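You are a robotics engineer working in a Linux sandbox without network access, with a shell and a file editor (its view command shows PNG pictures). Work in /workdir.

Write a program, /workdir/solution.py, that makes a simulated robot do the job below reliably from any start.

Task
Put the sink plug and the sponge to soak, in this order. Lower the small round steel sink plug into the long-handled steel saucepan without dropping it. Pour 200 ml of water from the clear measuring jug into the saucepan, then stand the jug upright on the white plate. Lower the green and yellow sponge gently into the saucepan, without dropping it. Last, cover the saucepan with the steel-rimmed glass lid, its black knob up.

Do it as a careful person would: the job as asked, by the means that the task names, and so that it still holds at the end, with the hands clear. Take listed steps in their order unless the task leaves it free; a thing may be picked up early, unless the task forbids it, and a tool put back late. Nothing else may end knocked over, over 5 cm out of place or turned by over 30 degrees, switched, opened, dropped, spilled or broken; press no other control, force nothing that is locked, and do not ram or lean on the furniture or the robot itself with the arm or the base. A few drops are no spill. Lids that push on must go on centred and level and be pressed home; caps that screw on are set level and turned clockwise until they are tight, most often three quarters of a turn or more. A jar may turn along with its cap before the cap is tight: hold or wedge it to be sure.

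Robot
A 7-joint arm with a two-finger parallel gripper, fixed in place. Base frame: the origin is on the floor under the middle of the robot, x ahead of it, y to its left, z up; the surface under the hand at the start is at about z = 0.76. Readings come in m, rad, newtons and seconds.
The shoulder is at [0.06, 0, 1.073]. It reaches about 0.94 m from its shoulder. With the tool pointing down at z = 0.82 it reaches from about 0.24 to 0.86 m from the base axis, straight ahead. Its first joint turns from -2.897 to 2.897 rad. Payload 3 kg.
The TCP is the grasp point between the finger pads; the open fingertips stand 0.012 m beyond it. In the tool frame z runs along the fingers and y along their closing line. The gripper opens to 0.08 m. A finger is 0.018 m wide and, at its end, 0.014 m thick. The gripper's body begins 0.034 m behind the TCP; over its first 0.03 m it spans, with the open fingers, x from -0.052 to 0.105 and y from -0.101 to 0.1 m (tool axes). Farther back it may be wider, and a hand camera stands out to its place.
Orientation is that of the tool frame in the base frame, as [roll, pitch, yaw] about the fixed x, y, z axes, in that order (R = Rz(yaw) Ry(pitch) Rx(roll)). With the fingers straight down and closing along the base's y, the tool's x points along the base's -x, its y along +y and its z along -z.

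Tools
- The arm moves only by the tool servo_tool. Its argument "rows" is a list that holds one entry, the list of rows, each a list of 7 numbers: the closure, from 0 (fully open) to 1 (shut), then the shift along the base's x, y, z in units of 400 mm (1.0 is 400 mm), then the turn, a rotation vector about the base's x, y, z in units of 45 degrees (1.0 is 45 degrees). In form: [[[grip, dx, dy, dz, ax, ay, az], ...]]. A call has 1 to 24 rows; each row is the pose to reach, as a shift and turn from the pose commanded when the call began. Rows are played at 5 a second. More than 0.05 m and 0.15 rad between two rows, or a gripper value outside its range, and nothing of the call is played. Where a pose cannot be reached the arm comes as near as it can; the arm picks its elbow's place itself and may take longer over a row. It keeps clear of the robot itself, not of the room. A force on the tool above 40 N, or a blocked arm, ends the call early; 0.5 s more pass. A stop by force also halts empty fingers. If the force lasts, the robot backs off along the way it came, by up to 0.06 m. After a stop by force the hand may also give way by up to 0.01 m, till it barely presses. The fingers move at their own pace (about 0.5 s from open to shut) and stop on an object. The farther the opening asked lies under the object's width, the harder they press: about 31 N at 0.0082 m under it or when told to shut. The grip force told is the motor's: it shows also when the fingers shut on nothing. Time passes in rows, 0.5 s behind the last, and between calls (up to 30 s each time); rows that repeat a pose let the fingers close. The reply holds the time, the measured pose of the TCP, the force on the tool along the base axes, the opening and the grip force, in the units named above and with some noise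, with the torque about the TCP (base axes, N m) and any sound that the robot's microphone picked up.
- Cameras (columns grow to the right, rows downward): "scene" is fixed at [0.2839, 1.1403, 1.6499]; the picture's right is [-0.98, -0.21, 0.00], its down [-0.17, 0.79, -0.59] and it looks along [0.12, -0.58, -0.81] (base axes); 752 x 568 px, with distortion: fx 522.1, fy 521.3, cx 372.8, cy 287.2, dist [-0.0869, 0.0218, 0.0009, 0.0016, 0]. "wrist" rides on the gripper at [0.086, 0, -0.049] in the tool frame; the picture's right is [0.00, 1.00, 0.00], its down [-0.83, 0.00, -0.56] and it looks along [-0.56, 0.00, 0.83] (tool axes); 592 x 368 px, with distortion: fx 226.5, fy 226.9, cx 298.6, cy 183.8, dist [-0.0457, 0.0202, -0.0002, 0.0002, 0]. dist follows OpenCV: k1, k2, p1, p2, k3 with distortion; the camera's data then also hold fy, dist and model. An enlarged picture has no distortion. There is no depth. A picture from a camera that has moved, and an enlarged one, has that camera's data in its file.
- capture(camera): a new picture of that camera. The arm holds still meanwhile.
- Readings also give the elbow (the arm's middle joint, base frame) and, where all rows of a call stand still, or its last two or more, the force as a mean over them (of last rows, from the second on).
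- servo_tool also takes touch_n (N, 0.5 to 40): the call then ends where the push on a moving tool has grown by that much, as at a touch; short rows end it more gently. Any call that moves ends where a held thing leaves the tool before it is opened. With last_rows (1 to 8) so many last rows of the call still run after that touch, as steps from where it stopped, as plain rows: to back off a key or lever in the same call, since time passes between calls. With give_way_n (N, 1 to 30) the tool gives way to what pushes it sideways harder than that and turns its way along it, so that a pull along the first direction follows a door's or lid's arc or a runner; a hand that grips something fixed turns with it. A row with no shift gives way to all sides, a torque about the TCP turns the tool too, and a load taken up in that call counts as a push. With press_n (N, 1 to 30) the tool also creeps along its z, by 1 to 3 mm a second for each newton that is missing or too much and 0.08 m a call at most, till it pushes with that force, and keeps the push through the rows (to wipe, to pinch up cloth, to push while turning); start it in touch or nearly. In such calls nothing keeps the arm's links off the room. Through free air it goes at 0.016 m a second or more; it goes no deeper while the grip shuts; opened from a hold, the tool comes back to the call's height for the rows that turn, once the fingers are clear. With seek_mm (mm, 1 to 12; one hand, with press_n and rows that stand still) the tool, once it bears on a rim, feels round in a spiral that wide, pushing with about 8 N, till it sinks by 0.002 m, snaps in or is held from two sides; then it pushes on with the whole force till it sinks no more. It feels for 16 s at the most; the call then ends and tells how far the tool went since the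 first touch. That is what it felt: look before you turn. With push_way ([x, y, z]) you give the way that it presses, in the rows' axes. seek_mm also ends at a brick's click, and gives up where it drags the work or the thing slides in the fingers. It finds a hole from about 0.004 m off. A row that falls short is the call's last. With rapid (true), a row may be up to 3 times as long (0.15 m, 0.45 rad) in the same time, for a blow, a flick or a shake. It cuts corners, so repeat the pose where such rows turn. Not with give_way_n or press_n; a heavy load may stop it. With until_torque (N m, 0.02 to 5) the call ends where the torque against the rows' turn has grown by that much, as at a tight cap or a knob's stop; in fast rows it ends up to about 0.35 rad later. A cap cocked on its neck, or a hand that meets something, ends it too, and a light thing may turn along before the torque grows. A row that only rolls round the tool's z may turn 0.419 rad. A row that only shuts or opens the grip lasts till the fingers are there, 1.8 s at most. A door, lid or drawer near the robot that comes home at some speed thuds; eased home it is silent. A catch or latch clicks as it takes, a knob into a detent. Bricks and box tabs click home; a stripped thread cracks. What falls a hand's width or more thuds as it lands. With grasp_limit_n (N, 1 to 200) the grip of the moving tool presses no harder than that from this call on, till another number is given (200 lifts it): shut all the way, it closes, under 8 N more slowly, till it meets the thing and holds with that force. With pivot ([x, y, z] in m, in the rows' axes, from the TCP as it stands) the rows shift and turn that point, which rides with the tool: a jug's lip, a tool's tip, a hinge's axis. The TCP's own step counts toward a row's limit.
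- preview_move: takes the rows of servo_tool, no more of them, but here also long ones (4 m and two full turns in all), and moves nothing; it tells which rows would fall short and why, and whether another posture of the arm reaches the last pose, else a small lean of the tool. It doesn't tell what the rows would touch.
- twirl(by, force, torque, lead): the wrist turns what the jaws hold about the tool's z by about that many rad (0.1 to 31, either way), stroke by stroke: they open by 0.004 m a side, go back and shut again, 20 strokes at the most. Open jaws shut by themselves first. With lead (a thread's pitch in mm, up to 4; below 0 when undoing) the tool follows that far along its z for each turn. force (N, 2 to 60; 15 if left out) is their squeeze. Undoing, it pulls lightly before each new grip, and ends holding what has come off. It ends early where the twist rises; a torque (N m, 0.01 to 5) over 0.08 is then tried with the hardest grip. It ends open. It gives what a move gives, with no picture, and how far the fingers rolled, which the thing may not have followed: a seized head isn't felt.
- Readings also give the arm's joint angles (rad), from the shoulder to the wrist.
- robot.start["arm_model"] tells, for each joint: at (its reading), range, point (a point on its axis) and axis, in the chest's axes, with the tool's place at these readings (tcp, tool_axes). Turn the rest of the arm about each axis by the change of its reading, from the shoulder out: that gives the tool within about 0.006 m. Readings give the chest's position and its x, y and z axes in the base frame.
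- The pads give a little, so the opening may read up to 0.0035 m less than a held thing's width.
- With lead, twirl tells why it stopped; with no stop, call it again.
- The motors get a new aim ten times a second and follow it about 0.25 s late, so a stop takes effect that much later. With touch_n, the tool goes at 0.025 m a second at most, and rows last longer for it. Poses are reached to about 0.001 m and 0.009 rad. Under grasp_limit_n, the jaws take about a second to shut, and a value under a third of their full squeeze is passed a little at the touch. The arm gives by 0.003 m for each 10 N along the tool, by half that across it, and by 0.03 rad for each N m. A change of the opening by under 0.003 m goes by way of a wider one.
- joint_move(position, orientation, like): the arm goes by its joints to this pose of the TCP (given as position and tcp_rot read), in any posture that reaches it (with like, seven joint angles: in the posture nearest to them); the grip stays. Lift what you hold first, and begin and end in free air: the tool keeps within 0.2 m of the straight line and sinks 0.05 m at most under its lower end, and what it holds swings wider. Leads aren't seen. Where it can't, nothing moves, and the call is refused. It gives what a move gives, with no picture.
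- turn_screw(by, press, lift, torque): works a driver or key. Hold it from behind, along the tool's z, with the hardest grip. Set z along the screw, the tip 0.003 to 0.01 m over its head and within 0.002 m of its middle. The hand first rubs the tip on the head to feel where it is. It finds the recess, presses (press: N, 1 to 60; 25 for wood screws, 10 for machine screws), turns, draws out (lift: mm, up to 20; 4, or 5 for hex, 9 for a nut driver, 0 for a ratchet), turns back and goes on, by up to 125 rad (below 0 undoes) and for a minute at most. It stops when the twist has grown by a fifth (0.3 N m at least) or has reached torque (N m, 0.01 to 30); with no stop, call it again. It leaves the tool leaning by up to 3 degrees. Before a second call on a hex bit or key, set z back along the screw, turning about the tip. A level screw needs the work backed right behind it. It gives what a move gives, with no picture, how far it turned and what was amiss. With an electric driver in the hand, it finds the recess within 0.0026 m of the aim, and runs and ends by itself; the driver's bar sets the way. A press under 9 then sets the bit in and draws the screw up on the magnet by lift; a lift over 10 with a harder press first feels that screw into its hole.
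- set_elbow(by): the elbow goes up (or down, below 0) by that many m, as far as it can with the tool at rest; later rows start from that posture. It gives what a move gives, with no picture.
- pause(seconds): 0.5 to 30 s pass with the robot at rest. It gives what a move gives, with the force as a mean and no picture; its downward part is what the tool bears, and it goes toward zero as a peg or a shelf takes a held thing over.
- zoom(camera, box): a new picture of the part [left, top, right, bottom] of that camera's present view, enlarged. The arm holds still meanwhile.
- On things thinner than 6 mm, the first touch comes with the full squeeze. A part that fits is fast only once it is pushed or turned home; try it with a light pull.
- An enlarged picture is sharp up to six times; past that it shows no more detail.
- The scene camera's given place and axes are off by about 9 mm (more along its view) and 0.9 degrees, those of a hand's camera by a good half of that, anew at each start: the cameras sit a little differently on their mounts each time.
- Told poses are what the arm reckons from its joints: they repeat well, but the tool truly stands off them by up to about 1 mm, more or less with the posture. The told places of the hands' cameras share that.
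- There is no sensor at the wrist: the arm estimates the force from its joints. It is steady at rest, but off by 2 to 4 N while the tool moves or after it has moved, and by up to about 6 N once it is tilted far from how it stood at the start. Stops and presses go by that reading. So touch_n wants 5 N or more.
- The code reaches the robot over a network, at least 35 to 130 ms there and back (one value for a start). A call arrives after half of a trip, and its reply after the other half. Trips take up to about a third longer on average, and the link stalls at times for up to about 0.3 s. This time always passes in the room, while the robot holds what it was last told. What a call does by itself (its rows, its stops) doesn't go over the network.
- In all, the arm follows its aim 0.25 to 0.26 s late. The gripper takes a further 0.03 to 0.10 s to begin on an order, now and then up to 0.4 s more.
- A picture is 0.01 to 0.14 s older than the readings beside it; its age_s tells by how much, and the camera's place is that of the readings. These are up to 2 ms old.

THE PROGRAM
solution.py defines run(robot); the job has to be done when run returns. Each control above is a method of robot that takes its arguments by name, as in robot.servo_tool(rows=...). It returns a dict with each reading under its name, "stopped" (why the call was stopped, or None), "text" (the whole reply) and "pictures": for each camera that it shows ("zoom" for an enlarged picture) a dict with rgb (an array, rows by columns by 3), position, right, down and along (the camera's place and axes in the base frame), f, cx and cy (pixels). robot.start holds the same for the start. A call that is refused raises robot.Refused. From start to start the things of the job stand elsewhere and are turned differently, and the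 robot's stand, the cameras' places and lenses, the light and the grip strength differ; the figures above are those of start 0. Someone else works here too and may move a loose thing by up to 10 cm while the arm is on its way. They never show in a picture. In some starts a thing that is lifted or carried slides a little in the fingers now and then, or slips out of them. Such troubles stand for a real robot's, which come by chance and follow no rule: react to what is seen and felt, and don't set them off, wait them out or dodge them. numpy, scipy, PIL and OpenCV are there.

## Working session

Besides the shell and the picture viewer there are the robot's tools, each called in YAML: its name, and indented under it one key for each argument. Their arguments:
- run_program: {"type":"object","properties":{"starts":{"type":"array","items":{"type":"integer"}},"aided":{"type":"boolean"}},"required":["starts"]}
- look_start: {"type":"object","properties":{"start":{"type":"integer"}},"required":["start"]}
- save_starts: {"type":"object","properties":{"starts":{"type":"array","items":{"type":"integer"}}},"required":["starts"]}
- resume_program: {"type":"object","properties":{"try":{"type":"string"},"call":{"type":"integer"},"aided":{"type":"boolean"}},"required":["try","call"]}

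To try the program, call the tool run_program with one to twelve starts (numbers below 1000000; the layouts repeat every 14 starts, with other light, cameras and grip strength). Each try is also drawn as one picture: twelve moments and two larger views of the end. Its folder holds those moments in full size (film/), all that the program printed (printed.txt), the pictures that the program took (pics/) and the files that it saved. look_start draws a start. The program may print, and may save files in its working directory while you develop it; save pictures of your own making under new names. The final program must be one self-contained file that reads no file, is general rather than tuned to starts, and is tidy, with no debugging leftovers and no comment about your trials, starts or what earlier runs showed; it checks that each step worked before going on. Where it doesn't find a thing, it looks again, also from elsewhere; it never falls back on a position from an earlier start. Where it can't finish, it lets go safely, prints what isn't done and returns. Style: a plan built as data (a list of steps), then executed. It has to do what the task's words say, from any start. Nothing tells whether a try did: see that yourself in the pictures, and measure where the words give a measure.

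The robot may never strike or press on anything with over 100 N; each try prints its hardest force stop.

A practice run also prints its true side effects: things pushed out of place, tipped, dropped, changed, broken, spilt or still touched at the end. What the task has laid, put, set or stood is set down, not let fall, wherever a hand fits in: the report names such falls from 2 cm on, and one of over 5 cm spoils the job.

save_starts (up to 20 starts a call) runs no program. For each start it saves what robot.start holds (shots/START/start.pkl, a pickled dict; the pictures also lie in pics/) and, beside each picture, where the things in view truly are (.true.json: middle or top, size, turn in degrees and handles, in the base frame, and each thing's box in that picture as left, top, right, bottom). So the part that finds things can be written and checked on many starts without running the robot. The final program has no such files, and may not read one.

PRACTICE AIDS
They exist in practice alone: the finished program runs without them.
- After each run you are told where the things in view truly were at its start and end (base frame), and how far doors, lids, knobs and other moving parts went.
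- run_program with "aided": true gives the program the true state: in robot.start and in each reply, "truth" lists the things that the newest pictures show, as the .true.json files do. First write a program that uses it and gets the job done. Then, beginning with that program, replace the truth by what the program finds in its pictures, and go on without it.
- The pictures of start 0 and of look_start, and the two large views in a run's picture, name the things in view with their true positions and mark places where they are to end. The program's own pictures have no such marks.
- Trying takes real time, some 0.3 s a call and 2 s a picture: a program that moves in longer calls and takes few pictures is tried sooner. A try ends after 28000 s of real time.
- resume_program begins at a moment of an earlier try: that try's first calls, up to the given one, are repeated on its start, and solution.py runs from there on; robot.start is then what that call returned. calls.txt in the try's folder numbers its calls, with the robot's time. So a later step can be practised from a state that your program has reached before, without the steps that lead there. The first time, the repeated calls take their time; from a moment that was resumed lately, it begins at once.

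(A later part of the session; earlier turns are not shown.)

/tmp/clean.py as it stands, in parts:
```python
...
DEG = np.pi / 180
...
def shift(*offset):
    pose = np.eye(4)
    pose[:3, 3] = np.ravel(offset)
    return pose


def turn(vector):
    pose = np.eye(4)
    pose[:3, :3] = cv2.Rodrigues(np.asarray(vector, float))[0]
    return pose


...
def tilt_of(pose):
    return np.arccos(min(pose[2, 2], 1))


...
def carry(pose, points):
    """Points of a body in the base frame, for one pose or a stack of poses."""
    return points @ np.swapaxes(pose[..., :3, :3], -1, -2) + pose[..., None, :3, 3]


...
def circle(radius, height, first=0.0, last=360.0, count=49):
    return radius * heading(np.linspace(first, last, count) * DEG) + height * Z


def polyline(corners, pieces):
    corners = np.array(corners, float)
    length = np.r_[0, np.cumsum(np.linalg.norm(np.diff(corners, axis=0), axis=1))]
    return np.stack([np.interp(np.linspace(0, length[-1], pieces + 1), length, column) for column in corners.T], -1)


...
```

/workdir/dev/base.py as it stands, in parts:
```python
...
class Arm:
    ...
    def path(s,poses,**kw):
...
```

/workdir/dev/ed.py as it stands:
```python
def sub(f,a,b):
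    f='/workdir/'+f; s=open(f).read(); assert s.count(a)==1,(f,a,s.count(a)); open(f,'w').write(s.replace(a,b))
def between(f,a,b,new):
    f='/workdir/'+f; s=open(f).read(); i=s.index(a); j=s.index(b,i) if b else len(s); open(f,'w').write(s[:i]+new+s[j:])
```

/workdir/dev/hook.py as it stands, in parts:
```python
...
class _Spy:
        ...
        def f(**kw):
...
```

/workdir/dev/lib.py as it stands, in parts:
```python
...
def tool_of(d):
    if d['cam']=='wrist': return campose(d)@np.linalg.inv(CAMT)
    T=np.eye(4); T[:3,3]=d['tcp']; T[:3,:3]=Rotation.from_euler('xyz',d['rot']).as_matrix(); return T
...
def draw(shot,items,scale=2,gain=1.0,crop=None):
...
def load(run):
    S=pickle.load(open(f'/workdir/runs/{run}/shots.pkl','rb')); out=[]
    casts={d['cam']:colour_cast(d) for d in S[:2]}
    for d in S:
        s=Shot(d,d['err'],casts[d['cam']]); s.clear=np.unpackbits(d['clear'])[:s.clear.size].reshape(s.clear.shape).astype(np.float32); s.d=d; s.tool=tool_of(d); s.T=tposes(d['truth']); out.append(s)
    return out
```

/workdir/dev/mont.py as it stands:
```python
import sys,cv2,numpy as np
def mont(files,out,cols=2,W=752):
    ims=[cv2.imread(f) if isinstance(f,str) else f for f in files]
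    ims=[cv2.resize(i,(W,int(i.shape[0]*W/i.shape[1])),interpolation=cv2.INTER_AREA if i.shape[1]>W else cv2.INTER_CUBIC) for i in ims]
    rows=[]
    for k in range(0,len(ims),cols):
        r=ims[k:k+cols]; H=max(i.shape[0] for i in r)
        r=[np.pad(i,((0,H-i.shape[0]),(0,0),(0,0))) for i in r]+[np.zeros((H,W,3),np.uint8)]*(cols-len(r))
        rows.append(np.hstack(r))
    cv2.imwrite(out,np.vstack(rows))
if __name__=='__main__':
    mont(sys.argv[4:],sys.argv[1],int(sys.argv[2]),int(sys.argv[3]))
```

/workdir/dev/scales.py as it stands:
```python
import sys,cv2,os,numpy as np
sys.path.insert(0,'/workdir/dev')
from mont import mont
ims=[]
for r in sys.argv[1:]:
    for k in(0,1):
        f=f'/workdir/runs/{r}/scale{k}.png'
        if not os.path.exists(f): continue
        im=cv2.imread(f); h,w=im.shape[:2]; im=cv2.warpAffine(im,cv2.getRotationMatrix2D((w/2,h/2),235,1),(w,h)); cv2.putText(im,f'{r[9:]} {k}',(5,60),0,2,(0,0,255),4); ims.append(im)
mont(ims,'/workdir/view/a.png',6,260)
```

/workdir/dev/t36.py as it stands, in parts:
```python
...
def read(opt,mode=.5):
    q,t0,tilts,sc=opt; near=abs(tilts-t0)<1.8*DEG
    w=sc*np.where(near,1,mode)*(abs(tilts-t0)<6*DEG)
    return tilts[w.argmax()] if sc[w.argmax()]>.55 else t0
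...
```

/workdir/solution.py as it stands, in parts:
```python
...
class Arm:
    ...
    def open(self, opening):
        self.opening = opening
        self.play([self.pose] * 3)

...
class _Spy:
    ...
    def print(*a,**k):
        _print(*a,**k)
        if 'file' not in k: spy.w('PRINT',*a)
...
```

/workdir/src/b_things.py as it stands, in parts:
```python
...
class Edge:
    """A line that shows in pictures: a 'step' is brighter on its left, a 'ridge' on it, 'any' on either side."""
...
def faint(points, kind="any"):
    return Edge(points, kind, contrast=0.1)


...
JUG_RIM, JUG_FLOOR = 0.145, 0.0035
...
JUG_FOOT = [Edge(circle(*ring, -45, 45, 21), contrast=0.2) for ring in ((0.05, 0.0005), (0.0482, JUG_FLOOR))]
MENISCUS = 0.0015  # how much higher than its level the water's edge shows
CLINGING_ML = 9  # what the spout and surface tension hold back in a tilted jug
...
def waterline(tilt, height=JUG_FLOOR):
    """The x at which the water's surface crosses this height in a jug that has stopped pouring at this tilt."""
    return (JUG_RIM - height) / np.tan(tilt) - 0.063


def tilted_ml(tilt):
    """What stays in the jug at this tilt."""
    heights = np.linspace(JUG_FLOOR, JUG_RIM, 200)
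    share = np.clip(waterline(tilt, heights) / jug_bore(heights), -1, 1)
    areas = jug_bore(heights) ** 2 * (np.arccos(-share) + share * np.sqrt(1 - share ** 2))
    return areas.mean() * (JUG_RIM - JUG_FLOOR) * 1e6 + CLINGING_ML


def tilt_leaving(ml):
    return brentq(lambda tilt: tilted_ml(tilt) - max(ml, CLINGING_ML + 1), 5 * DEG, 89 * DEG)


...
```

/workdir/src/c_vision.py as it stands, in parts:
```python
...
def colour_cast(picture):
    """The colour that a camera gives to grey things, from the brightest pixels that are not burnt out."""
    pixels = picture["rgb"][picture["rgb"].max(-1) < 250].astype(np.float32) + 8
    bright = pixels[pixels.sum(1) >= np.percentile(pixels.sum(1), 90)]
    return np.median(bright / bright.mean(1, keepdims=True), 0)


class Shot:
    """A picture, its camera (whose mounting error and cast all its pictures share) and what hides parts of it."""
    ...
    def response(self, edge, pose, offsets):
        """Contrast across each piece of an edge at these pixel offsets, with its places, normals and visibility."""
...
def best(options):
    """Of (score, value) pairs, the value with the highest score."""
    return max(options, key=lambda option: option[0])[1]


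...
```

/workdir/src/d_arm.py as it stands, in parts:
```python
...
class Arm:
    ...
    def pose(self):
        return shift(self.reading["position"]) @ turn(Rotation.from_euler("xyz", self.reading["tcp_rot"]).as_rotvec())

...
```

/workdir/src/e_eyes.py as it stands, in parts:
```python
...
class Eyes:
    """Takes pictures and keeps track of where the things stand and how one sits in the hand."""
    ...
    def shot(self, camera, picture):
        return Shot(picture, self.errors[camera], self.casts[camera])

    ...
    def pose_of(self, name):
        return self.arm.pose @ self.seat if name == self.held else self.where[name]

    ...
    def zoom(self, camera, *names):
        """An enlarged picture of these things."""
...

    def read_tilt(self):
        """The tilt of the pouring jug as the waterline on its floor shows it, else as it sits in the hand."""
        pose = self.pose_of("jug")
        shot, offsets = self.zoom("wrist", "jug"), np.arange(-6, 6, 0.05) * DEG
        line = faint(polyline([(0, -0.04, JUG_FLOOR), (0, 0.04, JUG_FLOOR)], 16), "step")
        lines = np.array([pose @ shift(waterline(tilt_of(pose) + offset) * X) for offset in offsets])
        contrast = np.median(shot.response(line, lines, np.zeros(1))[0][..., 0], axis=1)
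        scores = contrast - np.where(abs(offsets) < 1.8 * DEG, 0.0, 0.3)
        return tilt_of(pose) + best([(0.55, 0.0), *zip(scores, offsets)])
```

run_program:
  starts: [59,51,2003,2064,42,2019]
  aided: true

```text
start 59: the program ran to its end; ended at 158 s after 82 calls; force stops 0; side effects: none; picture: runs/041_start59/film.png
truly, at the start (base frame, m): plug middle [0.248, 0.383, 0.773], turned 80.0 degrees; saucepan middle [0.483, 0.65, 0.809], turned 0.0 degrees; measuring jug middle [0.209, 0.618, 0.832], turned -95.0 degrees; side plate middle [0.209, 0.887, 0.77], turned 87.0 degrees; sponge middle [0.078, 0.441, 0.776]; saucepan lid middle [0.643, 0.413, 0.789], turned -79.0 degrees; storage jar lid middle [0.055, 0.665, 0.894], turned 12.0 degrees; storage jar middle [0.055, 0.665, 0.829], turned 12.0 degrees
truly, at the end (base frame, m): plug middle [0.248, 0.383, 0.773], turned 80.0 degrees; saucepan middle [0.483, 0.65, 0.809], turned 0.0 degrees; measuring jug middle [0.215, 0.873, 0.839], turned -81.0 degrees; side plate middle [0.209, 0.887, 0.77], turned 87.0 degrees; sponge middle [0.078, 0.441, 0.776]; saucepan lid middle [0.643, 0.413, 0.789], turned -79.0 degrees; storage jar lid middle [0.055, 0.665, 0.894], turned 12.0 degrees; storage jar middle [0.055, 0.665, 0.829], turned 12.0 degrees; almond bowl middle [0.03, 0.865, 0.783], turned 0.0 degrees; steel milk jug middle [0.209, 1.084, 0.828], turned 150.0 degrees; cardamom bowl middle [0.035, 0.975, 0.774], turned 0.0 degrees; spice pot lid middle [0.04, 1.095, 0.844], turned 0.0 degrees; flour sieve middle [0.365, 1.085, 0.784], turned 0.0 degrees; spoon middle [-0.055, 0.685, 0.769], turned 94.0 degrees; big grinder jar middle [0.577, 0.9, 0.833], turned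 0.0 degrees; cashew bowl middle [-0.09, 0.825, 0.78], turned 0.0 degrees
truly, parts that move: kitchen scale tare button slides from 0 (shut) to 2 (open) mm: -0 at the start, -0 to -0 on the way, -0 at the end
The jug holds about 296 ml.
Poured about 193 ml.
All steps are done.

start 51: the program ran to its end; ended at 158 s after 77 calls; force stops 0; side effects: none; picture: runs/041_start51/film.png
truly, at the start (base frame, m): plug middle [0.546, -0.065, 0.773], turned -149.0 degrees; saucepan middle [0.801, 0.047, 0.809], turned -45.0 degrees; measuring jug middle [0.633, 0.244, 0.832], turned -45.0 degrees; side plate middle [0.783, 0.359, 0.77], turned -41.0 degrees; sponge middle [0.433, 0.071, 0.776]; saucepan lid middle [0.815, -0.276, 0.789], turned -41.0 degrees; storage jar lid middle [0.509, 0.361, 0.894], turned -33.0 degrees
truly, at the end (base frame, m): plug middle [0.546, -0.065, 0.773], turned -149.0 degrees; saucepan middle [0.801, 0.047, 0.809], turned -45.0 degrees; measuring jug middle [0.774, 0.343, 0.839], turned -126.0 degrees; side plate middle [0.783, 0.359, 0.77], turned -41.0 degrees; sponge middle [0.433, 0.071, 0.776]; saucepan lid middle [0.815, -0.276, 0.789], turned -41.0 degrees; storage jar lid middle [0.509, 0.361, 0.894], turned -33.0 degrees; storage jar middle [0.509, 0.361, 0.829], turned -33.0 degrees; almond bowl middle [0.633, 0.52, 0.783], turned -45.0 degrees; steel milk jug middle [0.914, 0.548, 0.828], turned 105.0 degrees; big grinder jar middle [1.044, 0.158, 0.833], turned -45.0 degrees; cardamom bowl middle [0.714, 0.594, 0.774], turned -45.0 degrees
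truly, parts that move: kitchen scale tare button slides from 0 (shut) to 2 (open) mm: -0 at the start, -0 to -0 on the way, -0 at the end
The jug holds about 297 ml.
Poured about 198 ml.
All steps are done.

start 2003: the program ran to its end; ended at 163 s after 87 calls; force stops 0; side effects: none; picture: runs/041_start2003/film.png
truly, at the start (base frame, m): plug middle [0.259, 0.393, 0.773], turned -33.0 degrees; saucepan middle [0.433, 0.65, 0.809], turned 0.0 degrees; measuring jug middle [0.175, 0.67, 0.832], turned 0.0 degrees; side plate middle [0.298, 0.875, 0.77], turned -76.0 degrees; sponge middle [0.108, 0.481, 0.776]; saucepan lid middle [0.555, 0.419, 0.789], turned 88.0 degrees
truly, at the end (base frame, m): plug middle [0.259, 0.393, 0.773], turned -33.0 degrees; saucepan middle [0.433, 0.65, 0.809], turned 0.0 degrees; measuring jug middle [0.306, 0.859, 0.839], turned -74.0 degrees; side plate middle [0.298, 0.875, 0.77], turned -76.0 degrees; sponge middle [0.108, 0.481, 0.776]; saucepan lid middle [0.555, 0.419, 0.789], turned 88.0 degrees; big grinder jar middle [0.527, 0.9, 0.833], turned 0.0 degrees; big grinder jar lid pin middle [0.591, 0.898, 0.903], slid to -0.0 (shut 0.0, open 0.003); storage jar lid middle [0.005, 0.665, 0.894], turned 12.0 degrees; flour sieve middle [0.315, 1.085, 0.784], turned 0.0 degrees; steel milk jug middle [0.159, 1.084, 0.828], turned 150.0 degrees; storage jar middle [0.005, 0.665, 0.829], turned 12.0 degrees
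truly, parts that move: kitchen scale tare button slides from 0 (shut) to 2 (open) mm: -0 at the start, -0 to -0 on the way, -0 at the end; big grinder jar lid pin slides from 0 (shut) to 3 (open) mm: -0 at the start, -0 to -0 on the way, -0 at the end
The jug holds about 294 ml.
Poured about 198 ml.
All steps are done.

start 2064: the program ran to its end; ended at 163 s after 82 calls; force stops 0; side effects: none; picture: runs/041_start2064/film.png
truly, at the start (base frame, m): plug middle [0.232, 0.488, 0.773], turned -80.0 degrees; saucepan middle [0.483, 0.6, 0.809], turned 0.0 degrees; measuring jug middle [0.225, 0.62, 0.832], turned 0.0 degrees; side plate middle [0.284, 0.824, 0.77], turned -106.0 degrees; sponge middle [0.051, 0.476, 0.776]; saucepan lid middle [0.678, 0.395, 0.789], turned -93.0 degrees; storage jar lid middle [0.055, 0.615, 0.894], turned 12.0 degrees
truly, at the end (base frame, m): plug middle [0.232, 0.488, 0.773], turned -80.0 degrees; saucepan middle [0.483, 0.6, 0.809], turned 0.0 degrees; measuring jug middle [0.288, 0.81, 0.839], turned -81.0 degrees; side plate middle [0.284, 0.824, 0.77], turned -106.0 degrees; sponge middle [0.051, 0.476, 0.776]; saucepan lid middle [0.678, 0.395, 0.789], turned -93.0 degrees; storage jar lid middle [0.055, 0.615, 0.894], turned 12.0 degrees; storage jar middle [0.055, 0.615, 0.829], turned 12.0 degrees; big grinder jar middle [0.577, 0.85, 0.833], turned 0.0 degrees; steel milk jug middle [0.209, 1.034, 0.828], turned 150.0 degrees; almond bowl middle [0.03, 0.815, 0.783], turned 0.0 degrees; flour sieve middle [0.365, 1.035, 0.784], turned 0.0 degrees
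truly, parts that move: kitchen scale tare button slides from 0 (shut) to 2 (open) mm: -0 at the start, -0 to -0 on the way, -0 at the end
The jug holds about 299 ml.
Poured about 196 ml.
All steps are done.

start 42: the program ran to its end; ended at 168 s after 84 calls; force stops 0; side effects: none; picture: runs/041_start42/film.png
truly, at the start (base frame, m): plug middle [0.554, 0.335, 0.773], turned -164.0 degrees; saucepan middle [0.483, 0.6, 0.809], turned 0.0 degrees; measuring jug middle [0.171, 0.427, 0.832], turned 133.0 degrees; side plate middle [0.25, 0.84, 0.77], turned 0.0 degrees; sponge middle [0.443, 0.371, 0.776]; saucepan lid middle [0.753, 0.366, 0.789], turned -99.0 degrees; storage jar lid middle [0.055, 0.615, 0.894], turned 12.0 degrees; storage jar middle [0.055, 0.615, 0.829], turned 12.0 degrees; teaspoon middle [-0.12, 0.625, 0.767], turned 87.0 degrees; spoon middle [-0.055, 0.635, 0.769], turned 94.0 degrees
truly, at the end (base frame, m): plug middle [0.554, 0.335, 0.773], turned -164.0 degrees; saucepan middle [0.483, 0.6, 0.809], turned 0.0 degrees; measuring jug middle [0.246, 0.823, 0.839], turned -102.0 degrees; side plate middle [0.25, 0.84, 0.77], turned 0.0 degrees; sponge middle [0.443, 0.371, 0.776]; saucepan lid middle [0.753, 0.366, 0.789], turned -99.0 degrees; storage jar lid middle [0.055, 0.615, 0.894], turned 12.0 degrees; storage jar middle [0.055, 0.615, 0.829], turned 12.0 degrees; almond bowl middle [0.03, 0.815, 0.783], turned 0.0 degrees; steel milk jug middle [0.209, 1.034, 0.828], turned 150.0 degrees; cardamom bowl middle [0.035, 0.925, 0.774], turned 0.0 degrees; spice pot lid middle [0.04, 1.045, 0.844], turned 0.0 degrees; big grinder jar middle [0.577, 0.85, 0.833], turned 0.0 degrees; flour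 sieve middle [0.365, 1.035, 0.784], turned 0.0 degrees
truly, parts that move: kitchen scale tare button slides from 0 (shut) to 2 (open) mm: -0 at the start, -0 to -0 on the way, -0 at the end
The jug holds about 297 ml.
Poured about 204 ml.
All steps are done.

start 2019: the program ran to its end; ended at 162 s after 82 calls; force stops 0; side effects: none; picture: runs/041_start2019/film.png
truly, at the start (base frame, m): plug middle [0.248, 0.383, 0.773], turned 80.0 degrees; saucepan middle [0.483, 0.65, 0.809], turned 0.0 degrees; measuring jug middle [0.209, 0.618, 0.832], turned -95.0 degrees; side plate middle [0.209, 0.887, 0.77], turned 87.0 degrees; sponge middle [0.078, 0.441, 0.776]; saucepan lid middle [0.643, 0.413, 0.789], turned -79.0 degrees
truly, at the end (base frame, m): plug middle [0.248, 0.383, 0.773], turned 80.0 degrees; saucepan middle [0.483, 0.65, 0.809], turned 0.0 degrees; measuring jug middle [0.21, 0.872, 0.839], turned -91.0 degrees; side plate middle [0.209, 0.887, 0.77], turned 87.0 degrees; sponge middle [0.078, 0.441, 0.776]; saucepan lid middle [0.643, 0.413, 0.789], turned -79.0 degrees; storage jar lid middle [0.055, 0.665, 0.894], turned 12.0 degrees; storage jar middle [0.055, 0.665, 0.829], turned 12.0 degrees; almond bowl middle [0.03, 0.865, 0.783], turned 0.0 degrees; steel milk jug middle [0.209, 1.084, 0.828], turned 150.0 degrees; cardamom bowl middle [0.035, 0.975, 0.774], turned 0.0 degrees; spice pot lid middle [0.04, 1.095, 0.844], turned 0.0 degrees; spoon middle [-0.055, 0.685, 0.769], turned 94.0 degrees; cashew bowl middle [-0.09, 0.825, 0.78], turned 0.0 degrees; spice pot middle [0.04, 1.095, 0.804], turned 0.0 degrees; pistachio bowl middle [-0.07, 0.94, 0.777], turned 0.0 degrees
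truly, parts that move: kitchen scale tare button slides from 0 (shut) to 2 (open) mm: -0 at the start, -0 to -0 on the way, -0 at the end
The jug holds about 297 ml.
Poured about 194 ml.
All steps are done.
```

```bash
cd /workdir && cat src/*.py > solution.py; rm -f view/a.png; python dev/scales.py 041_start59 041_start51 041_start2003 041_start2064 041_start42 041_start2019; awk 'length>120' solution.py; python - <<'EOF'
import ast,re,collections
s=open('/workdir/solution.py').read(); t=ast.parse(s)
names=[n.name for n in ast.walk(t) if isinstance(n,(ast.FunctionDef,ast.ClassDef))]+[n.id for n in ast.walk(t) if isinstance(n,ast.Name) and isinstance(n.ctx,ast.Store)]+[a.asname or a.name for n in ast.walk(t) if isinstance(n,(ast.Import,ast.ImportFrom)) for a in n.names]
print('unused',[n for n in set(names) if len(re.findall(r'\b'+n+r'\b',s))<2]); print(len(s.splitlines()), re.findall(r'truth|open\(|pickle',s))
EOF
```

```text
unused ['run']
1248 ['open(', 'open(', 'open(']
```

View /workdir/view/a.png

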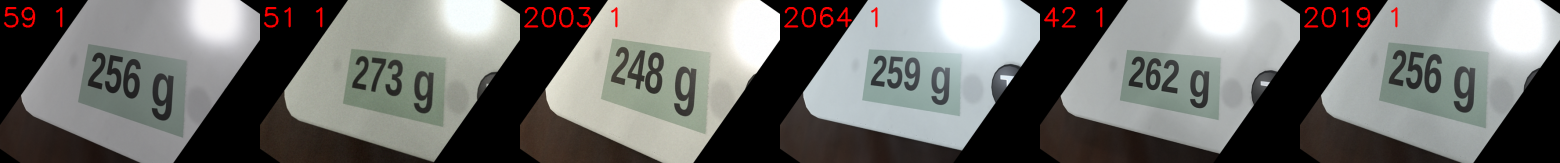

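```bash
cd /workdir/dev && cat > t53.py <<'EOF'
from lib import *
import re
W=dict(zip([f'024_start{i}' for i in range(51,63)],(241,253,257,261,251,261,256,261,245,257,262,264)))
W.update(zip([f'026_start{i}' for i in(51,59,69,70,71,72,74,77,78,79)],(270,243,257,258,259,254,260,260,262,253)))
W.update(zip([f'040_start{i}' for i in(1008,2018,2050,2069,2003,2033)],(255,266,256,253,245,257)))
W.update(zip([f'041_start{i}' for i in(59,51,2003,2064,42,2019)],(256,273,248,259,262,256)))
out={}
for r,w in W.items():
    S=pickle.load(open(f'/workdir/runs/{r}/shots.pkl','rb')); ids=[]
    for l in open(f'/workdir/runs/{r}/log.txt'):
        if l.startswith('   shot'): last=int(l.split()[1])
        if l.startswith('read_tilt'): ids.append((last,float(l.split()[6])))
    out[r]=dict(left=w-160,est=ids[-1][1],shots=S[ids[-1][0]-2:ids[-1][0]+1],casts={d['cam']:colour_cast(d) for d in S[:2]})
pickle.dump(out,open('weighed.pkl','wb'))
EOF
python t53.py; cat > t54.py <<'EOF'
from lib import *
D=pickle.load(open('weighed.pkl','rb')); ims=[]
for r in('041_start51','041_start42','041_start2003','040_start2069'):
    e=D[r]; d=e['shots'][-1]; s=Shot(d,d['err'],e['casts']['wrist']); pose=tool_of(d)@d['seat']
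    ln=lambda ml:carry(pose@shift(waterline(tilt_leaving(ml))*X),polyline([(0,-.04,JUG_FLOOR),(0,.04,JUG_FLOOR)],6))
    im=draw(s,[carry(pose,circle(.05,.001,count=25)),ln(e['est'])],3,1.5*100/d['rgb'].mean()*.7,1.35); cv2.putText(im,f"{r} true {e['left']} est {e['est']}",(5,25),0,.8,(0,255,255),2); ims.append(im)
mont(ims,'/workdir/view/a.png',2,700)
EOF
rm -f ../view/a.png; python t54.py
```

```text
(no output)
```

View /workdir/view/a.png

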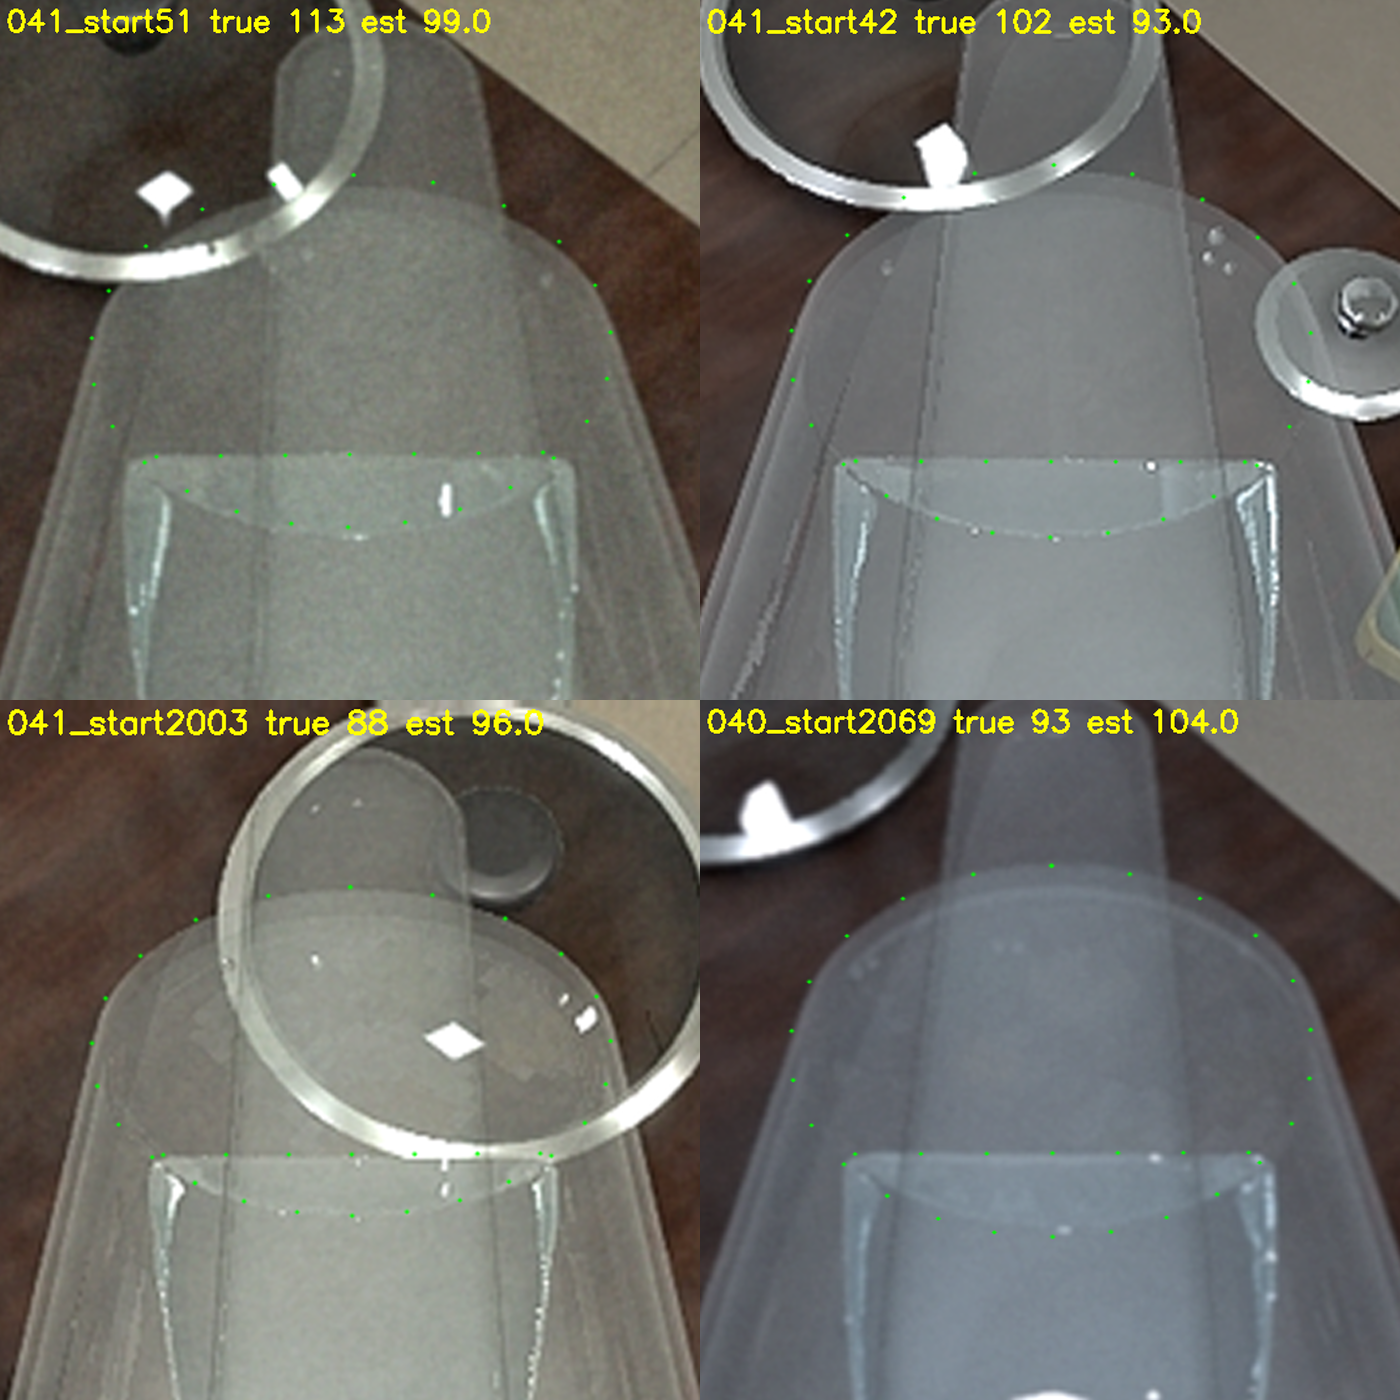

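```bash
cd /workdir/dev && cat > t55.py <<'EOF'
from lib import *
D=pickle.load(open('weighed.pkl','rb')); R=[]
from types import SimpleNamespace as NS
for r,e in D.items():
    mk=lambda d:Shot(d,d['err'],e['casts'][d['cam']])
    d=e['shots'][-1]; s=mk(d); pose=tool_of(d)@d['seat']
    xs=np.arange(-.006,.006,.0001); poses=np.array([pose@shift(x*X) for x in xs]); row=[]
    for kind in('step','ridge'):
        arc=faint(circle(0.0482,JUG_FLOOR,145,215,17),kind)
        c=np.median(s.response(arc,poses,np.zeros(1))[0][...,0],axis=1); row+=[xs[c.argmax()]*1000,c.max()]
    line=faint(polyline([(0,-0.04,JUG_FLOOR),(0,0.04,JUG_FLOOR)],16),'step'); ws=np.arange(-.03,-.008,.0001)
    c=np.median(s.response(line,np.array([pose@shift(x*X) for x in ws]),np.zeros(1))[0][...,0],axis=1)
    R.append([e['left'],e['est'],ws[c.argmax()]*1000,c.max(),*row,tilt_of(np.linalg.inv(d['seat']))/DEG]); print(r.ljust(14),np.array(R[-1]))
R=np.array(R); print('now',(R[:,0]-R[:,1]).std())
for cols in([2],[2,4],[2,6],[2,4,8]):
    A=np.c_[R[:,cols],np.ones(len(R))]; k=np.linalg.lstsq(A,R[:,0],rcond=None)[0]; print(cols,k,(R[:,0]-A@k).std(),np.sort(R[:,0]-A@k)[[0,1,-2,-1]])
EOF
python t55.py
```

```text
024_start51    [ 81.    75.   -25.1    1.37  -1.2    0.49   1.1    0.51 163.78]
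024_start52    [ 93.    95.   -21.1    0.59  -6.     1.58  -3.3    1.95 168.94]
024_start53    [ 97.   100.   -20.3    1.31   1.9    0.53   3.5    0.61 170.42]
024_start54    [101.    98.   -19.     1.05   1.3    0.42   4.     0.54 156.52]
024_start55    [ 91.   100.   -19.4    1.09   3.9    0.33   5.7    0.44 163.22]
024_start56    [101.   103.   -19.8    1.07   1.8    0.38   3.1    0.55 167.37]
024_start57    [ 96.    92.   -20.6    1.32   0.5    0.61   2.9    0.71 152.48]
024_start58    [101.   103.   -20.     1.33   1.9    0.57   3.4    0.51 164.9 ]
024_start59    [ 85.    99.   -19.7    1.44   5.9    0.45   5.9    0.15 155.18]
024_start60    [ 97.    93.   -20.4    1.62   1.     0.39   3.1    0.6  165.92]
024_start61    [102.   104.   -19.3    1.55   2.1    0.56   4.5    0.7  169.23]
024_start62    [104.   104.   -19.     1.06   1.7    0.45   3.8    0.57 170.3 ]
026_start51    [110.   100.   -20.4    1.54  -1.6    0.54   0.5    0.63 163.25]
026_start59    [ 83.   100.   -19.1    1.38   4.8    0.59   5.9    0.33 155.67]
026_start69    [ 97.   106.   -13.1    0.62   1.4    0.34   3.5    0.5  168.65]
026_start70    [ 98.    92.   -21.1    1.46  -0.1    0.68   2.3    0.83 168.66]
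026_start71    [ 99.    93.   -21.2    0.84  -1.5    0.37   1.2    0.49 151.12]
026_start72    [ 94.    99.   -19.2    0.93   5.     0.41   5.9    0.26 169.83]
026_start74    [100.    95.   -20.3    1.38   1.3    0.74   3.1    0.69 166.78]
026_start77    [100.   102.   -19.5    1.08  -1.8    1.14   0.3    2.16 164.72]
026_start78    [102.   107.   -17.2    0.95   3.5    0.34   5.7    0.5  167.99]
026_start79    [ 93.    98.   -19.6    1.08   2.9    0.37   5.4    0.47 165.65]
040_start1008  [ 95.    99.   -19.8    1.29   2.6    0.58   4.4    0.6  169.57]
040_start2018  [106.   105.   -18.8    1.28   1.3    0.5    3.3    0.78 168.82]
040_start2050  [ 96.    97.   -20.6    1.08   1.6    0.48   3.6    0.75 168.72]
040_start2069  [ 93.   104.   -19.1    1.37   3.5    0.34   5.7    0.35 169.44]
040_start2003  [ 85.    89.   -22.3    1.01   0.6    0.43   3.2    0.54 152.55]
040_start2033  [ 97.   102.   -18.8    1.01   2.     0.43   4.4    0.59 157.73]
041_start59    [ 96.   103.   -18.7    1.37   4.7    0.56   5.9    0.55 158.29]
041_start51    [113.    99.   -20.8    1.18  -3.     0.58  -0.5    0.63 164.55]
041_start2003  [ 88.    96.   -21.2    0.99   0.5    0.39   3.3    0.52 152.12]
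041_start2064  [ 99.   104.   -19.     1.3    3.     0.52   5.4    0.5  167.19]
041_start42    [102.    93.   -20.5    1.23   0.7    0.49   2.6    0.75 168.35]
041_start2019  [ 96.   102.   -18.9    1.46   2.     0.63   5.2    0.71 158.21]
now 6.752162283426703
[2] [  1.1  118.55] 6.638903042172056 [-14.55 -11.89  13.88  17.31]
[2, 4] [  1.9   -1.44 136.52] 5.8521940544117985 [-12.56 -12.02  10.01  11.74]
[2, 6] [  1.93  -1.64 140.64] 5.8828572556651615 [-12.65 -12.38   9.51  11.64]
[2, 4, 8] [ 1.59 -1.33  0.32 77.55] 5.537208006302992 [-13.27 -12.04  10.31  11.66]
```

```bash
cd /workdir/dev && cat > t56.py <<'EOF'
from lib import *
D=pickle.load(open('weighed.pkl','rb')); import collections; R=collections.defaultdict(list)
def rt(shot,pose):
    offsets=np.arange(-6,6,.05)*DEG
    line = faint(polyline([(0, -0.04, JUG_FLOOR), (0, 0.04, JUG_FLOOR)], 16), "step")
    lines = np.array([pose @ shift(waterline(tilt_of(pose) + offset) * X) for offset in offsets])
    contrast = np.median(shot.response(line, lines, np.zeros(1))[0][..., 0], axis=1)
    scores = contrast - np.where(abs(offsets) < 1.8 * DEG, 0.0, 0.3)
    return tilt_of(pose) + best([(0.55, 0.0), *zip(scores, offsets)])
for r,e in D.items():
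    d=e['shots'][-1]; s=Shot(d,d['err'],e['casts'][d['cam']]); pose=tool_of(d)@d['seat']; est=tilted_ml(rt(s,pose))
    xs=np.arange(-.004,.0075,.0001); poses=np.array([pose@shift(x*X) for x in xs])
    for span,q,ch in product((35,45,52),(10,25,50),('light','green')):
        arc=Edge(circle(0.0482,JUG_FLOOR,180-span,180+span,13),'step',ch,.1)
        c=np.percentile(s.response(arc,poses,np.zeros(1))[0][...,0],q,axis=1); R[span,q,ch].append((e['left']-est,xs[c.argmax()]*1000,c.max()))
for k,A in R.items():
    A=np.array(A); f=lambda p:A[:,0]-p[0]*(A[:,1]-p[1]); p=least_squares(f,[-3,1],loss='soft_l1',f_scale=2).x; res=f(p)
    print(k,p,'std %.1f'%res.std(),np.sort(res)[[0,1,-2,-1]],'c',np.sort(A[:,2])[[0,1,17,-1]],[list(D)[i] for i in np.argsort(-abs(res))[:2]])
print(A[:,0].std())
EOF
python t56.py
```

```text
(35, 10, 'light') [-3.4   1.43] std 5.1 [-11.81  -7.38   6.14  20.2 ] c [-0.1   0.2   0.32  0.58] ['024_start52', '026_start77']
(35, 10, 'green') [-2.6  1.5] std 5.0 [-9.71 -8.21  9.73 12.91] c [-0.03 -0.02  0.06  0.11] ['024_start52', '041_start51']
(35, 25, 'light') [-3.27  1.4 ] std 5.0 [-11.65  -7.08   7.36  19.55] c [-0.04  0.27  0.37  0.79] ['024_start52', '026_start77']
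(35, 25, 'green') [-2.93  1.67] std 5.5 [-10.74 -10.42   8.12  15.25] c [-0.01  0.02  0.07  0.12] ['024_start52', '026_start77']
(35, 50, 'light') [-3.06  0.89] std 5.0 [-15.05  -9.1    6.32   8.45] c [0.09 0.33 0.48 1.33] ['024_start52', '026_start77']
(35, 50, 'green') [-2.91  1.61] std 5.6 [-10.79 -10.42   8.34  16.76] c [0.02 0.05 0.09 0.15] ['024_start52', '026_start77']
(45, 10, 'light') [-3.48  1.32] std 4.5 [-11.    -6.41   5.9   16.89] c [-0.1   0.22  0.36  0.9 ] ['024_start52', '026_start77']
(45, 10, 'green') [-3.01  1.32] std 5.0 [-9.66 -7.27 10.94 15.19] c [-0.07 -0.    0.06  0.11] ['024_start52', '041_start51']
(45, 25, 'light') [-3.28  1.25] std 5.1 [-11.17  -8.19   6.53  20.1 ] c [-0.02  0.26  0.43  1.01] ['024_start52', '026_start77']
(45, 25, 'green') [-3.19  1.22] std 5.1 [-10.81  -7.69   9.19  17.08] c [-0.04  0.03  0.08  0.13] ['024_start52', '026_start77']
(45, 50, 'light') [-3.03  0.57] std 5.4 [-8.07 -7.62  7.68 20.63] c [0.04 0.35 0.56 1.18] ['024_start52', '026_start77']
(45, 50, 'green') [-3.08  1.26] std 5.4 [-11.63  -9.05   7.56  18.85] c [0.02 0.05 0.1  0.17] ['024_start52', '026_start69']
(52, 10, 'light') [-3.67  1.16] std 4.6 [-9.08 -5.3   7.27 19.88] c [-0.12  0.21  0.35  0.75] ['024_start52', '026_start77']
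(52, 10, 'green') [-3.16  1.19] std 5.2 [-10.31  -6.4    8.9   17.37] c [-0.06  0.02  0.07  0.11] ['024_start52', '026_start77']
(52, 25, 'light') [-3.32  1.12] std 4.8 [-10.19  -6.3    5.92  19.1 ] c [-0.05  0.27  0.44  0.98] ['024_start52', '026_start77']
(52, 25, 'green') [-2.92  1.21] std 5.5 [-9.09 -7.92 10.03 16.55] c [-0.05  0.03  0.08  0.13] ['024_start52', '041_start51']
(52, 50, 'light') [-3.09  0.49] std 5.2 [-9.78 -6.17  8.68 20.04] c [0.03 0.34 0.58 1.14] ['024_start52', '026_start77']
(52, 50, 'green') [-2.52  1.14] std 5.1 [-9.35 -8.83  7.39 15.7 ] c [-0.01  0.06  0.1   0.15] ['024_start52', '026_start59']
7.712674112643322
```

```bash
cd /workdir/dev && python - <<'EOF'
from ed import *
between('src/e_eyes.py','    def read_tilt',None,'''    def read_tilt(self):
        """The tilt of the pouring jug as the wet part of its floor shows it, else as it sits in the hand."""
        def contrast(points, poses, percentile):
            along = shot.response(faint(points, "step"), np.array(poses), np.zeros(1))[0][..., 0]
            return np.percentile(along, percentile, axis=1)

        pose, shot = self.pose_of("jug"), self.zoom("wrist", "jug")
        eye, offsets = shot.picture["position"], np.arange(-6, 6, 0.05) * DEG
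        floors = [shift(eye) @ turn(angle * DEG * pose[:3, 1]) @ shift(-eye) @ pose for angle in np.arange(-1, 1, 0.02)]
        floor = best([(0.15, pose), *zip(contrast(WET_ARC, floors, 10), floors)])
        lines = [floor @ shift(waterline(tilt_of(pose) + offset) * X) for offset in offsets]
        scores = contrast(WET_CHORD, lines, 50) - np.where(abs(offsets) < 1.8 * DEG, 0.0, 0.3)
        return tilt_of(pose) + best([(0.55, 0.0), *zip(scores, offsets)])


''')
sub('src/b_things.py','MENISCUS =','''WET_ARC = circle(0.047, JUG_FLOOR, 128, 232, 13)  # this and the chord bound the water on a tilted jug's floor
WET_CHORD = polyline([(0, -0.04, JUG_FLOOR), (0, 0.04, JUG_FLOOR)], 16)
MENISCUS =''')
EOF
cat > t57.py <<'EOF'
from lib import *
import re
from types import SimpleNamespace as NS
D=pickle.load(open('weighed.pkl','rb')); E=[]
def rt(d,casts):
    s=Shot(d,d['err'],casts[d['cam']]); pose=tool_of(d)@d['seat']
    return Eyes.read_tilt(NS(pose_of=lambda n:pose,zoom=lambda *a:s)),tilt_of(pose)
for r,e in D.items(): E.append(e['left']-tilted_ml(rt(e['shots'][-1],e['casts'])[0]))
E=np.array(E); print(E.round(0),E.mean(),E.std())
for f in sorted(glob.glob('/workdir/runs/039*/log.txt')+glob.glob('/workdir/runs/04[01]*/log.txt')+glob.glob('/workdir/runs/026*/log.txt')):
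    r=f.split('/')[-2]; S=pickle.load(open(f'/workdir/runs/{r}/shots.pkl','rb')); casts={d['cam']:colour_cast(d) for d in S[:2]}; out=''
    for l in open(f):
        if l.startswith('   shot'): last=int(l.split()[1])
        if l.startswith('read_tilt'): t,t0=rt(S[last],casts); out+=f" {l.split()[6]}>{tilted_ml(t):.0f}({(t-t0)/DEG:+.1f})"
    print(r,out,'| true',D[r]['left'] if r in D else '')
EOF
python t57.py
```

```text
[  0.  -0.   0.  -0.   1.   2.  -3.   0.   4.   0.  -3.  -0.   0.  -4. -34.   0.  -3.   8.   0. -12.  -2.  -2.  -2.   2.   3.  -1.  -4.  -3.   3.   2.  -6.   1.   2.
  -2.] -1.5227271237615407 6.4849405879426065
026_start51  136>163(-1.4) 117>135(-0.7) 100>110(+0.2) | true 110
026_start59  138>140(+0.3) 106>109(+0.2) 114>102(-1.8) 109>91(-1.7) 100>87(-1.6) | true 83
026_start69  151>180(-1.8) 115>115(+0.0) 106>131(-1.8) | true 97
026_start70  137>138(+1.2) 114>114(+0.4) 92>98(+0.3) | true 98
026_start71  136>147(+0.1) 117>120(+0.1) 109>108(-0.1) 93>102(-0.3) | true 99
026_start72  141>130(+1.1) 115>100(+1.4) 99>86(+1.6) | true 94
026_start74  139>139(+0.2) 106>108(+0.0) 95>100(+0.1) | true 100
026_start77  139>135(+1.0) 112>122(+0.1) 102>112(+0.0) | true 100
026_start78  144>138(+0.0) 117>113(-0.6) 107>104(-0.3) | true 102
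026_start79  142>143(-0.9) 117>115(-1.2) 98>95(-1.0) | true 93
039_start1008  144>132(+1.0) 110>105(+0.5) 101>93(+1.2) | true 
039_start2003  163>162(+0.4) 111>109(+0.4) 101>97(+0.6) 96>92(+0.6) | true 
039_start2009  139>144(+0.1) 116>122(-0.1) 99>101(+0.1) | true 
039_start2018  151>149(+0.2) 109>112(+0.0) 108>107(+0.4) 102>101(+0.5) | true 
039_start2033  145>152(+0.5) 118>118(+0.4) 104>107(+0.5) | true 
039_start2038  155>143(+1.4) 118>110(+0.7) 104>95(+0.9) 100>91(+1.0) | true 
039_start2050  172>142(+1.8) 101>90(+0.6) | true 
039_start2069  155>137(+1.3) 121>110(+0.5) 107>94(+0.9) | true 
040_start1008  151>145(+0.6) 114>111(+0.2) 107>100(+0.3) 99>97(+0.3) | true 95
040_start2003  161>162(+0.2) 113>113(+0.2) 102>101(+0.2) 103>102(-0.1) 89>89(+0.5) | true 85
040_start2018  150>149(+0.5) 119>117(+0.6) 105>104(+0.3) | true 106
040_start2033  143>148(+0.5) 118>118(+0.8) 109>111(+0.2) 102>100(+0.9) | true 97
040_start2050  130>123(+0.7) 109>99(+0.9) 108>93(+1.4) 97>93(+0.5) | true 96
040_start2069  158>158(+0.1) 114>102(+0.8) 104>94(+0.7) | true 93
041_start2003  160>162(+0.2) 116>116(+0.2) 102>98(+0.4) 96>94(+0.5) | true 88
041_start2019  144>142(+0.8) 111>112(+0.0) 102>98(+0.8) | true 96
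041_start2064  158>152(+0.6) 118>110(+0.4) 104>98(+0.3) | true 99
041_start42  127>135(+0.2) 109>115(+0.2) 93>100(+0.8) | true 102
041_start51  137>143(-0.2) 99>111(-0.2) | true 113
041_start59  151>145(+0.9) 116>108(+0.6) 103>93(+0.6) | true 96
```

```bash
cd /workdir/dev && sed -i "s/for r in(.*):/for r in('026_start69','026_start77','024_start52'):/; s/'\/workdir\/view\/a.png',2,700/'\/workdir\/view\/a.png',3,520/" t54.py && rm -f ../view/a.png && python t54.py
```

```text
(no output)
```

View /workdir/view/a.png

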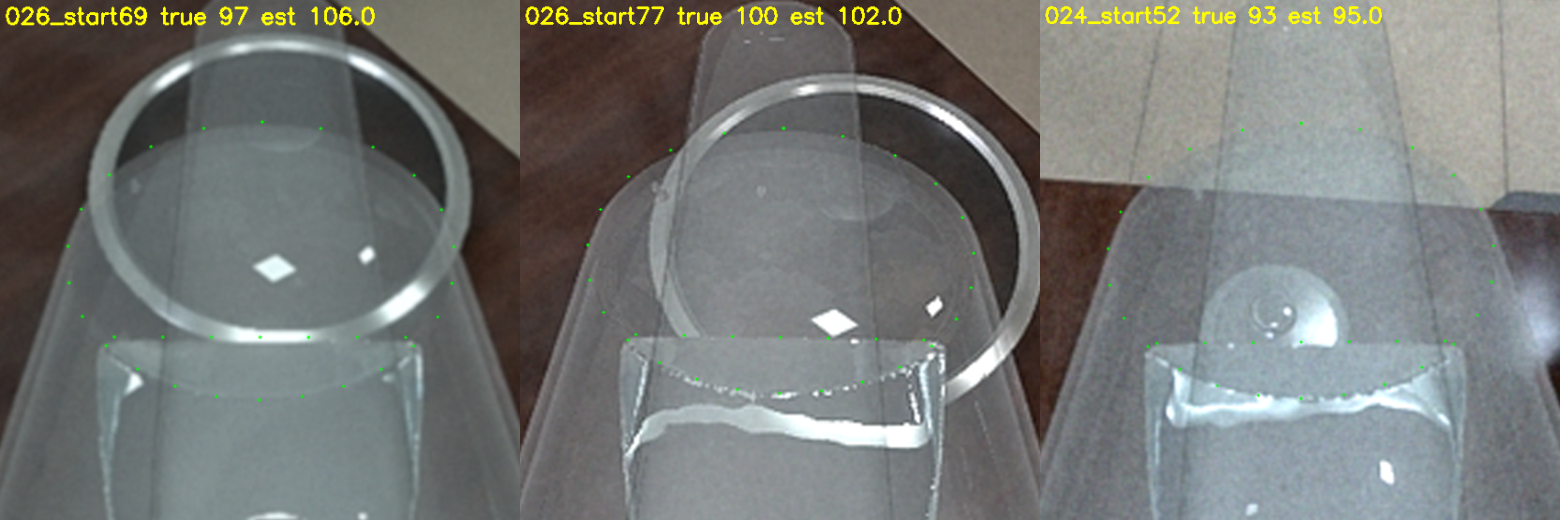

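```bash
cd /workdir/dev && cat > t58.py <<'EOF'
from lib import *
import os
if not os.path.exists('tilts.pkl'):
    out=[]
    for f in sorted(glob.glob('/workdir/runs/02[4568]*/log.txt')+glob.glob('/workdir/runs/039*/log.txt')+glob.glob('/workdir/runs/04[01]*/log.txt')):
        r=f.split('/')[-2]; S=pickle.load(open(f'/workdir/runs/{r}/shots.pkl','rb')); casts={d['cam']:colour_cast(d) for d in S[:2]}
        for l in open(f):
            if l.startswith('   shot'): last=int(l.split()[1])
            if l.startswith('read_tilt'): out.append((r,last,S[last],casts['wrist']))
    pickle.dump(out,open('tilts.pkl','wb'))
offsets=np.arange(-6,6,.05); R=[]; N=[]
for r,i,d,cast in pickle.load(open('tilts.pkl','rb')):
    shot=Shot(d,d['err'],cast); pose=tool_of(d)@d['seat']; eye=d['position']
    C=lambda pts,poses,ch='light':shot.response(Edge(pts,'step',ch,.1),np.array(poses),np.zeros(1))[0][...,0]
    floors=[shift(eye)@turn(a*DEG*pose[:3,1])@shift(-eye)@pose for a in np.arange(-1,1,.02)]
    floor=best([(.15,pose),*zip(np.percentile(C(WET_ARC,floors),10,axis=1),floors)])
    lines=[floor@shift(waterline(tilt_of(pose)+o*DEG)*X) for o in offsets]; L=C(WET_CHORD,lines); G=C(WET_CHORD,lines,'green'); row=[]
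    for sc in(np.median(L,1),np.percentile(L,25,axis=1),np.percentile(L,10,axis=1),np.median(G,1)):
        k=sc.argmax(); row.append([offsets[k],sc[k],sc[abs(offsets-offsets[k])>.9].max()])
    R.append(row); N.append((r,i))
R=np.array(R); print(len(R))
for j,n in enumerate(('L50','L25','L10','G50')): print(n,'top',np.percentile(R[:,j,1],(0,3,10,25,50)),'second',np.percentile(R[:,j,2],(50,90,97,100)))
for n,r in zip(N,R):
    if np.ptp(r[[0,1,3],0])>.5 or r[1,1]<.5: print(*n,*r)
EOF
python t58.py
```

```text
Traceback (most recent call last):
  File "/workdir/dev/t58.py", line 12, in <module>
    for r,i,d,cast in pickle.load(open('tilts.pkl','rb')):
        ^^^^^^^^^^
ValueError: too many values to unpack (expected 4)
```

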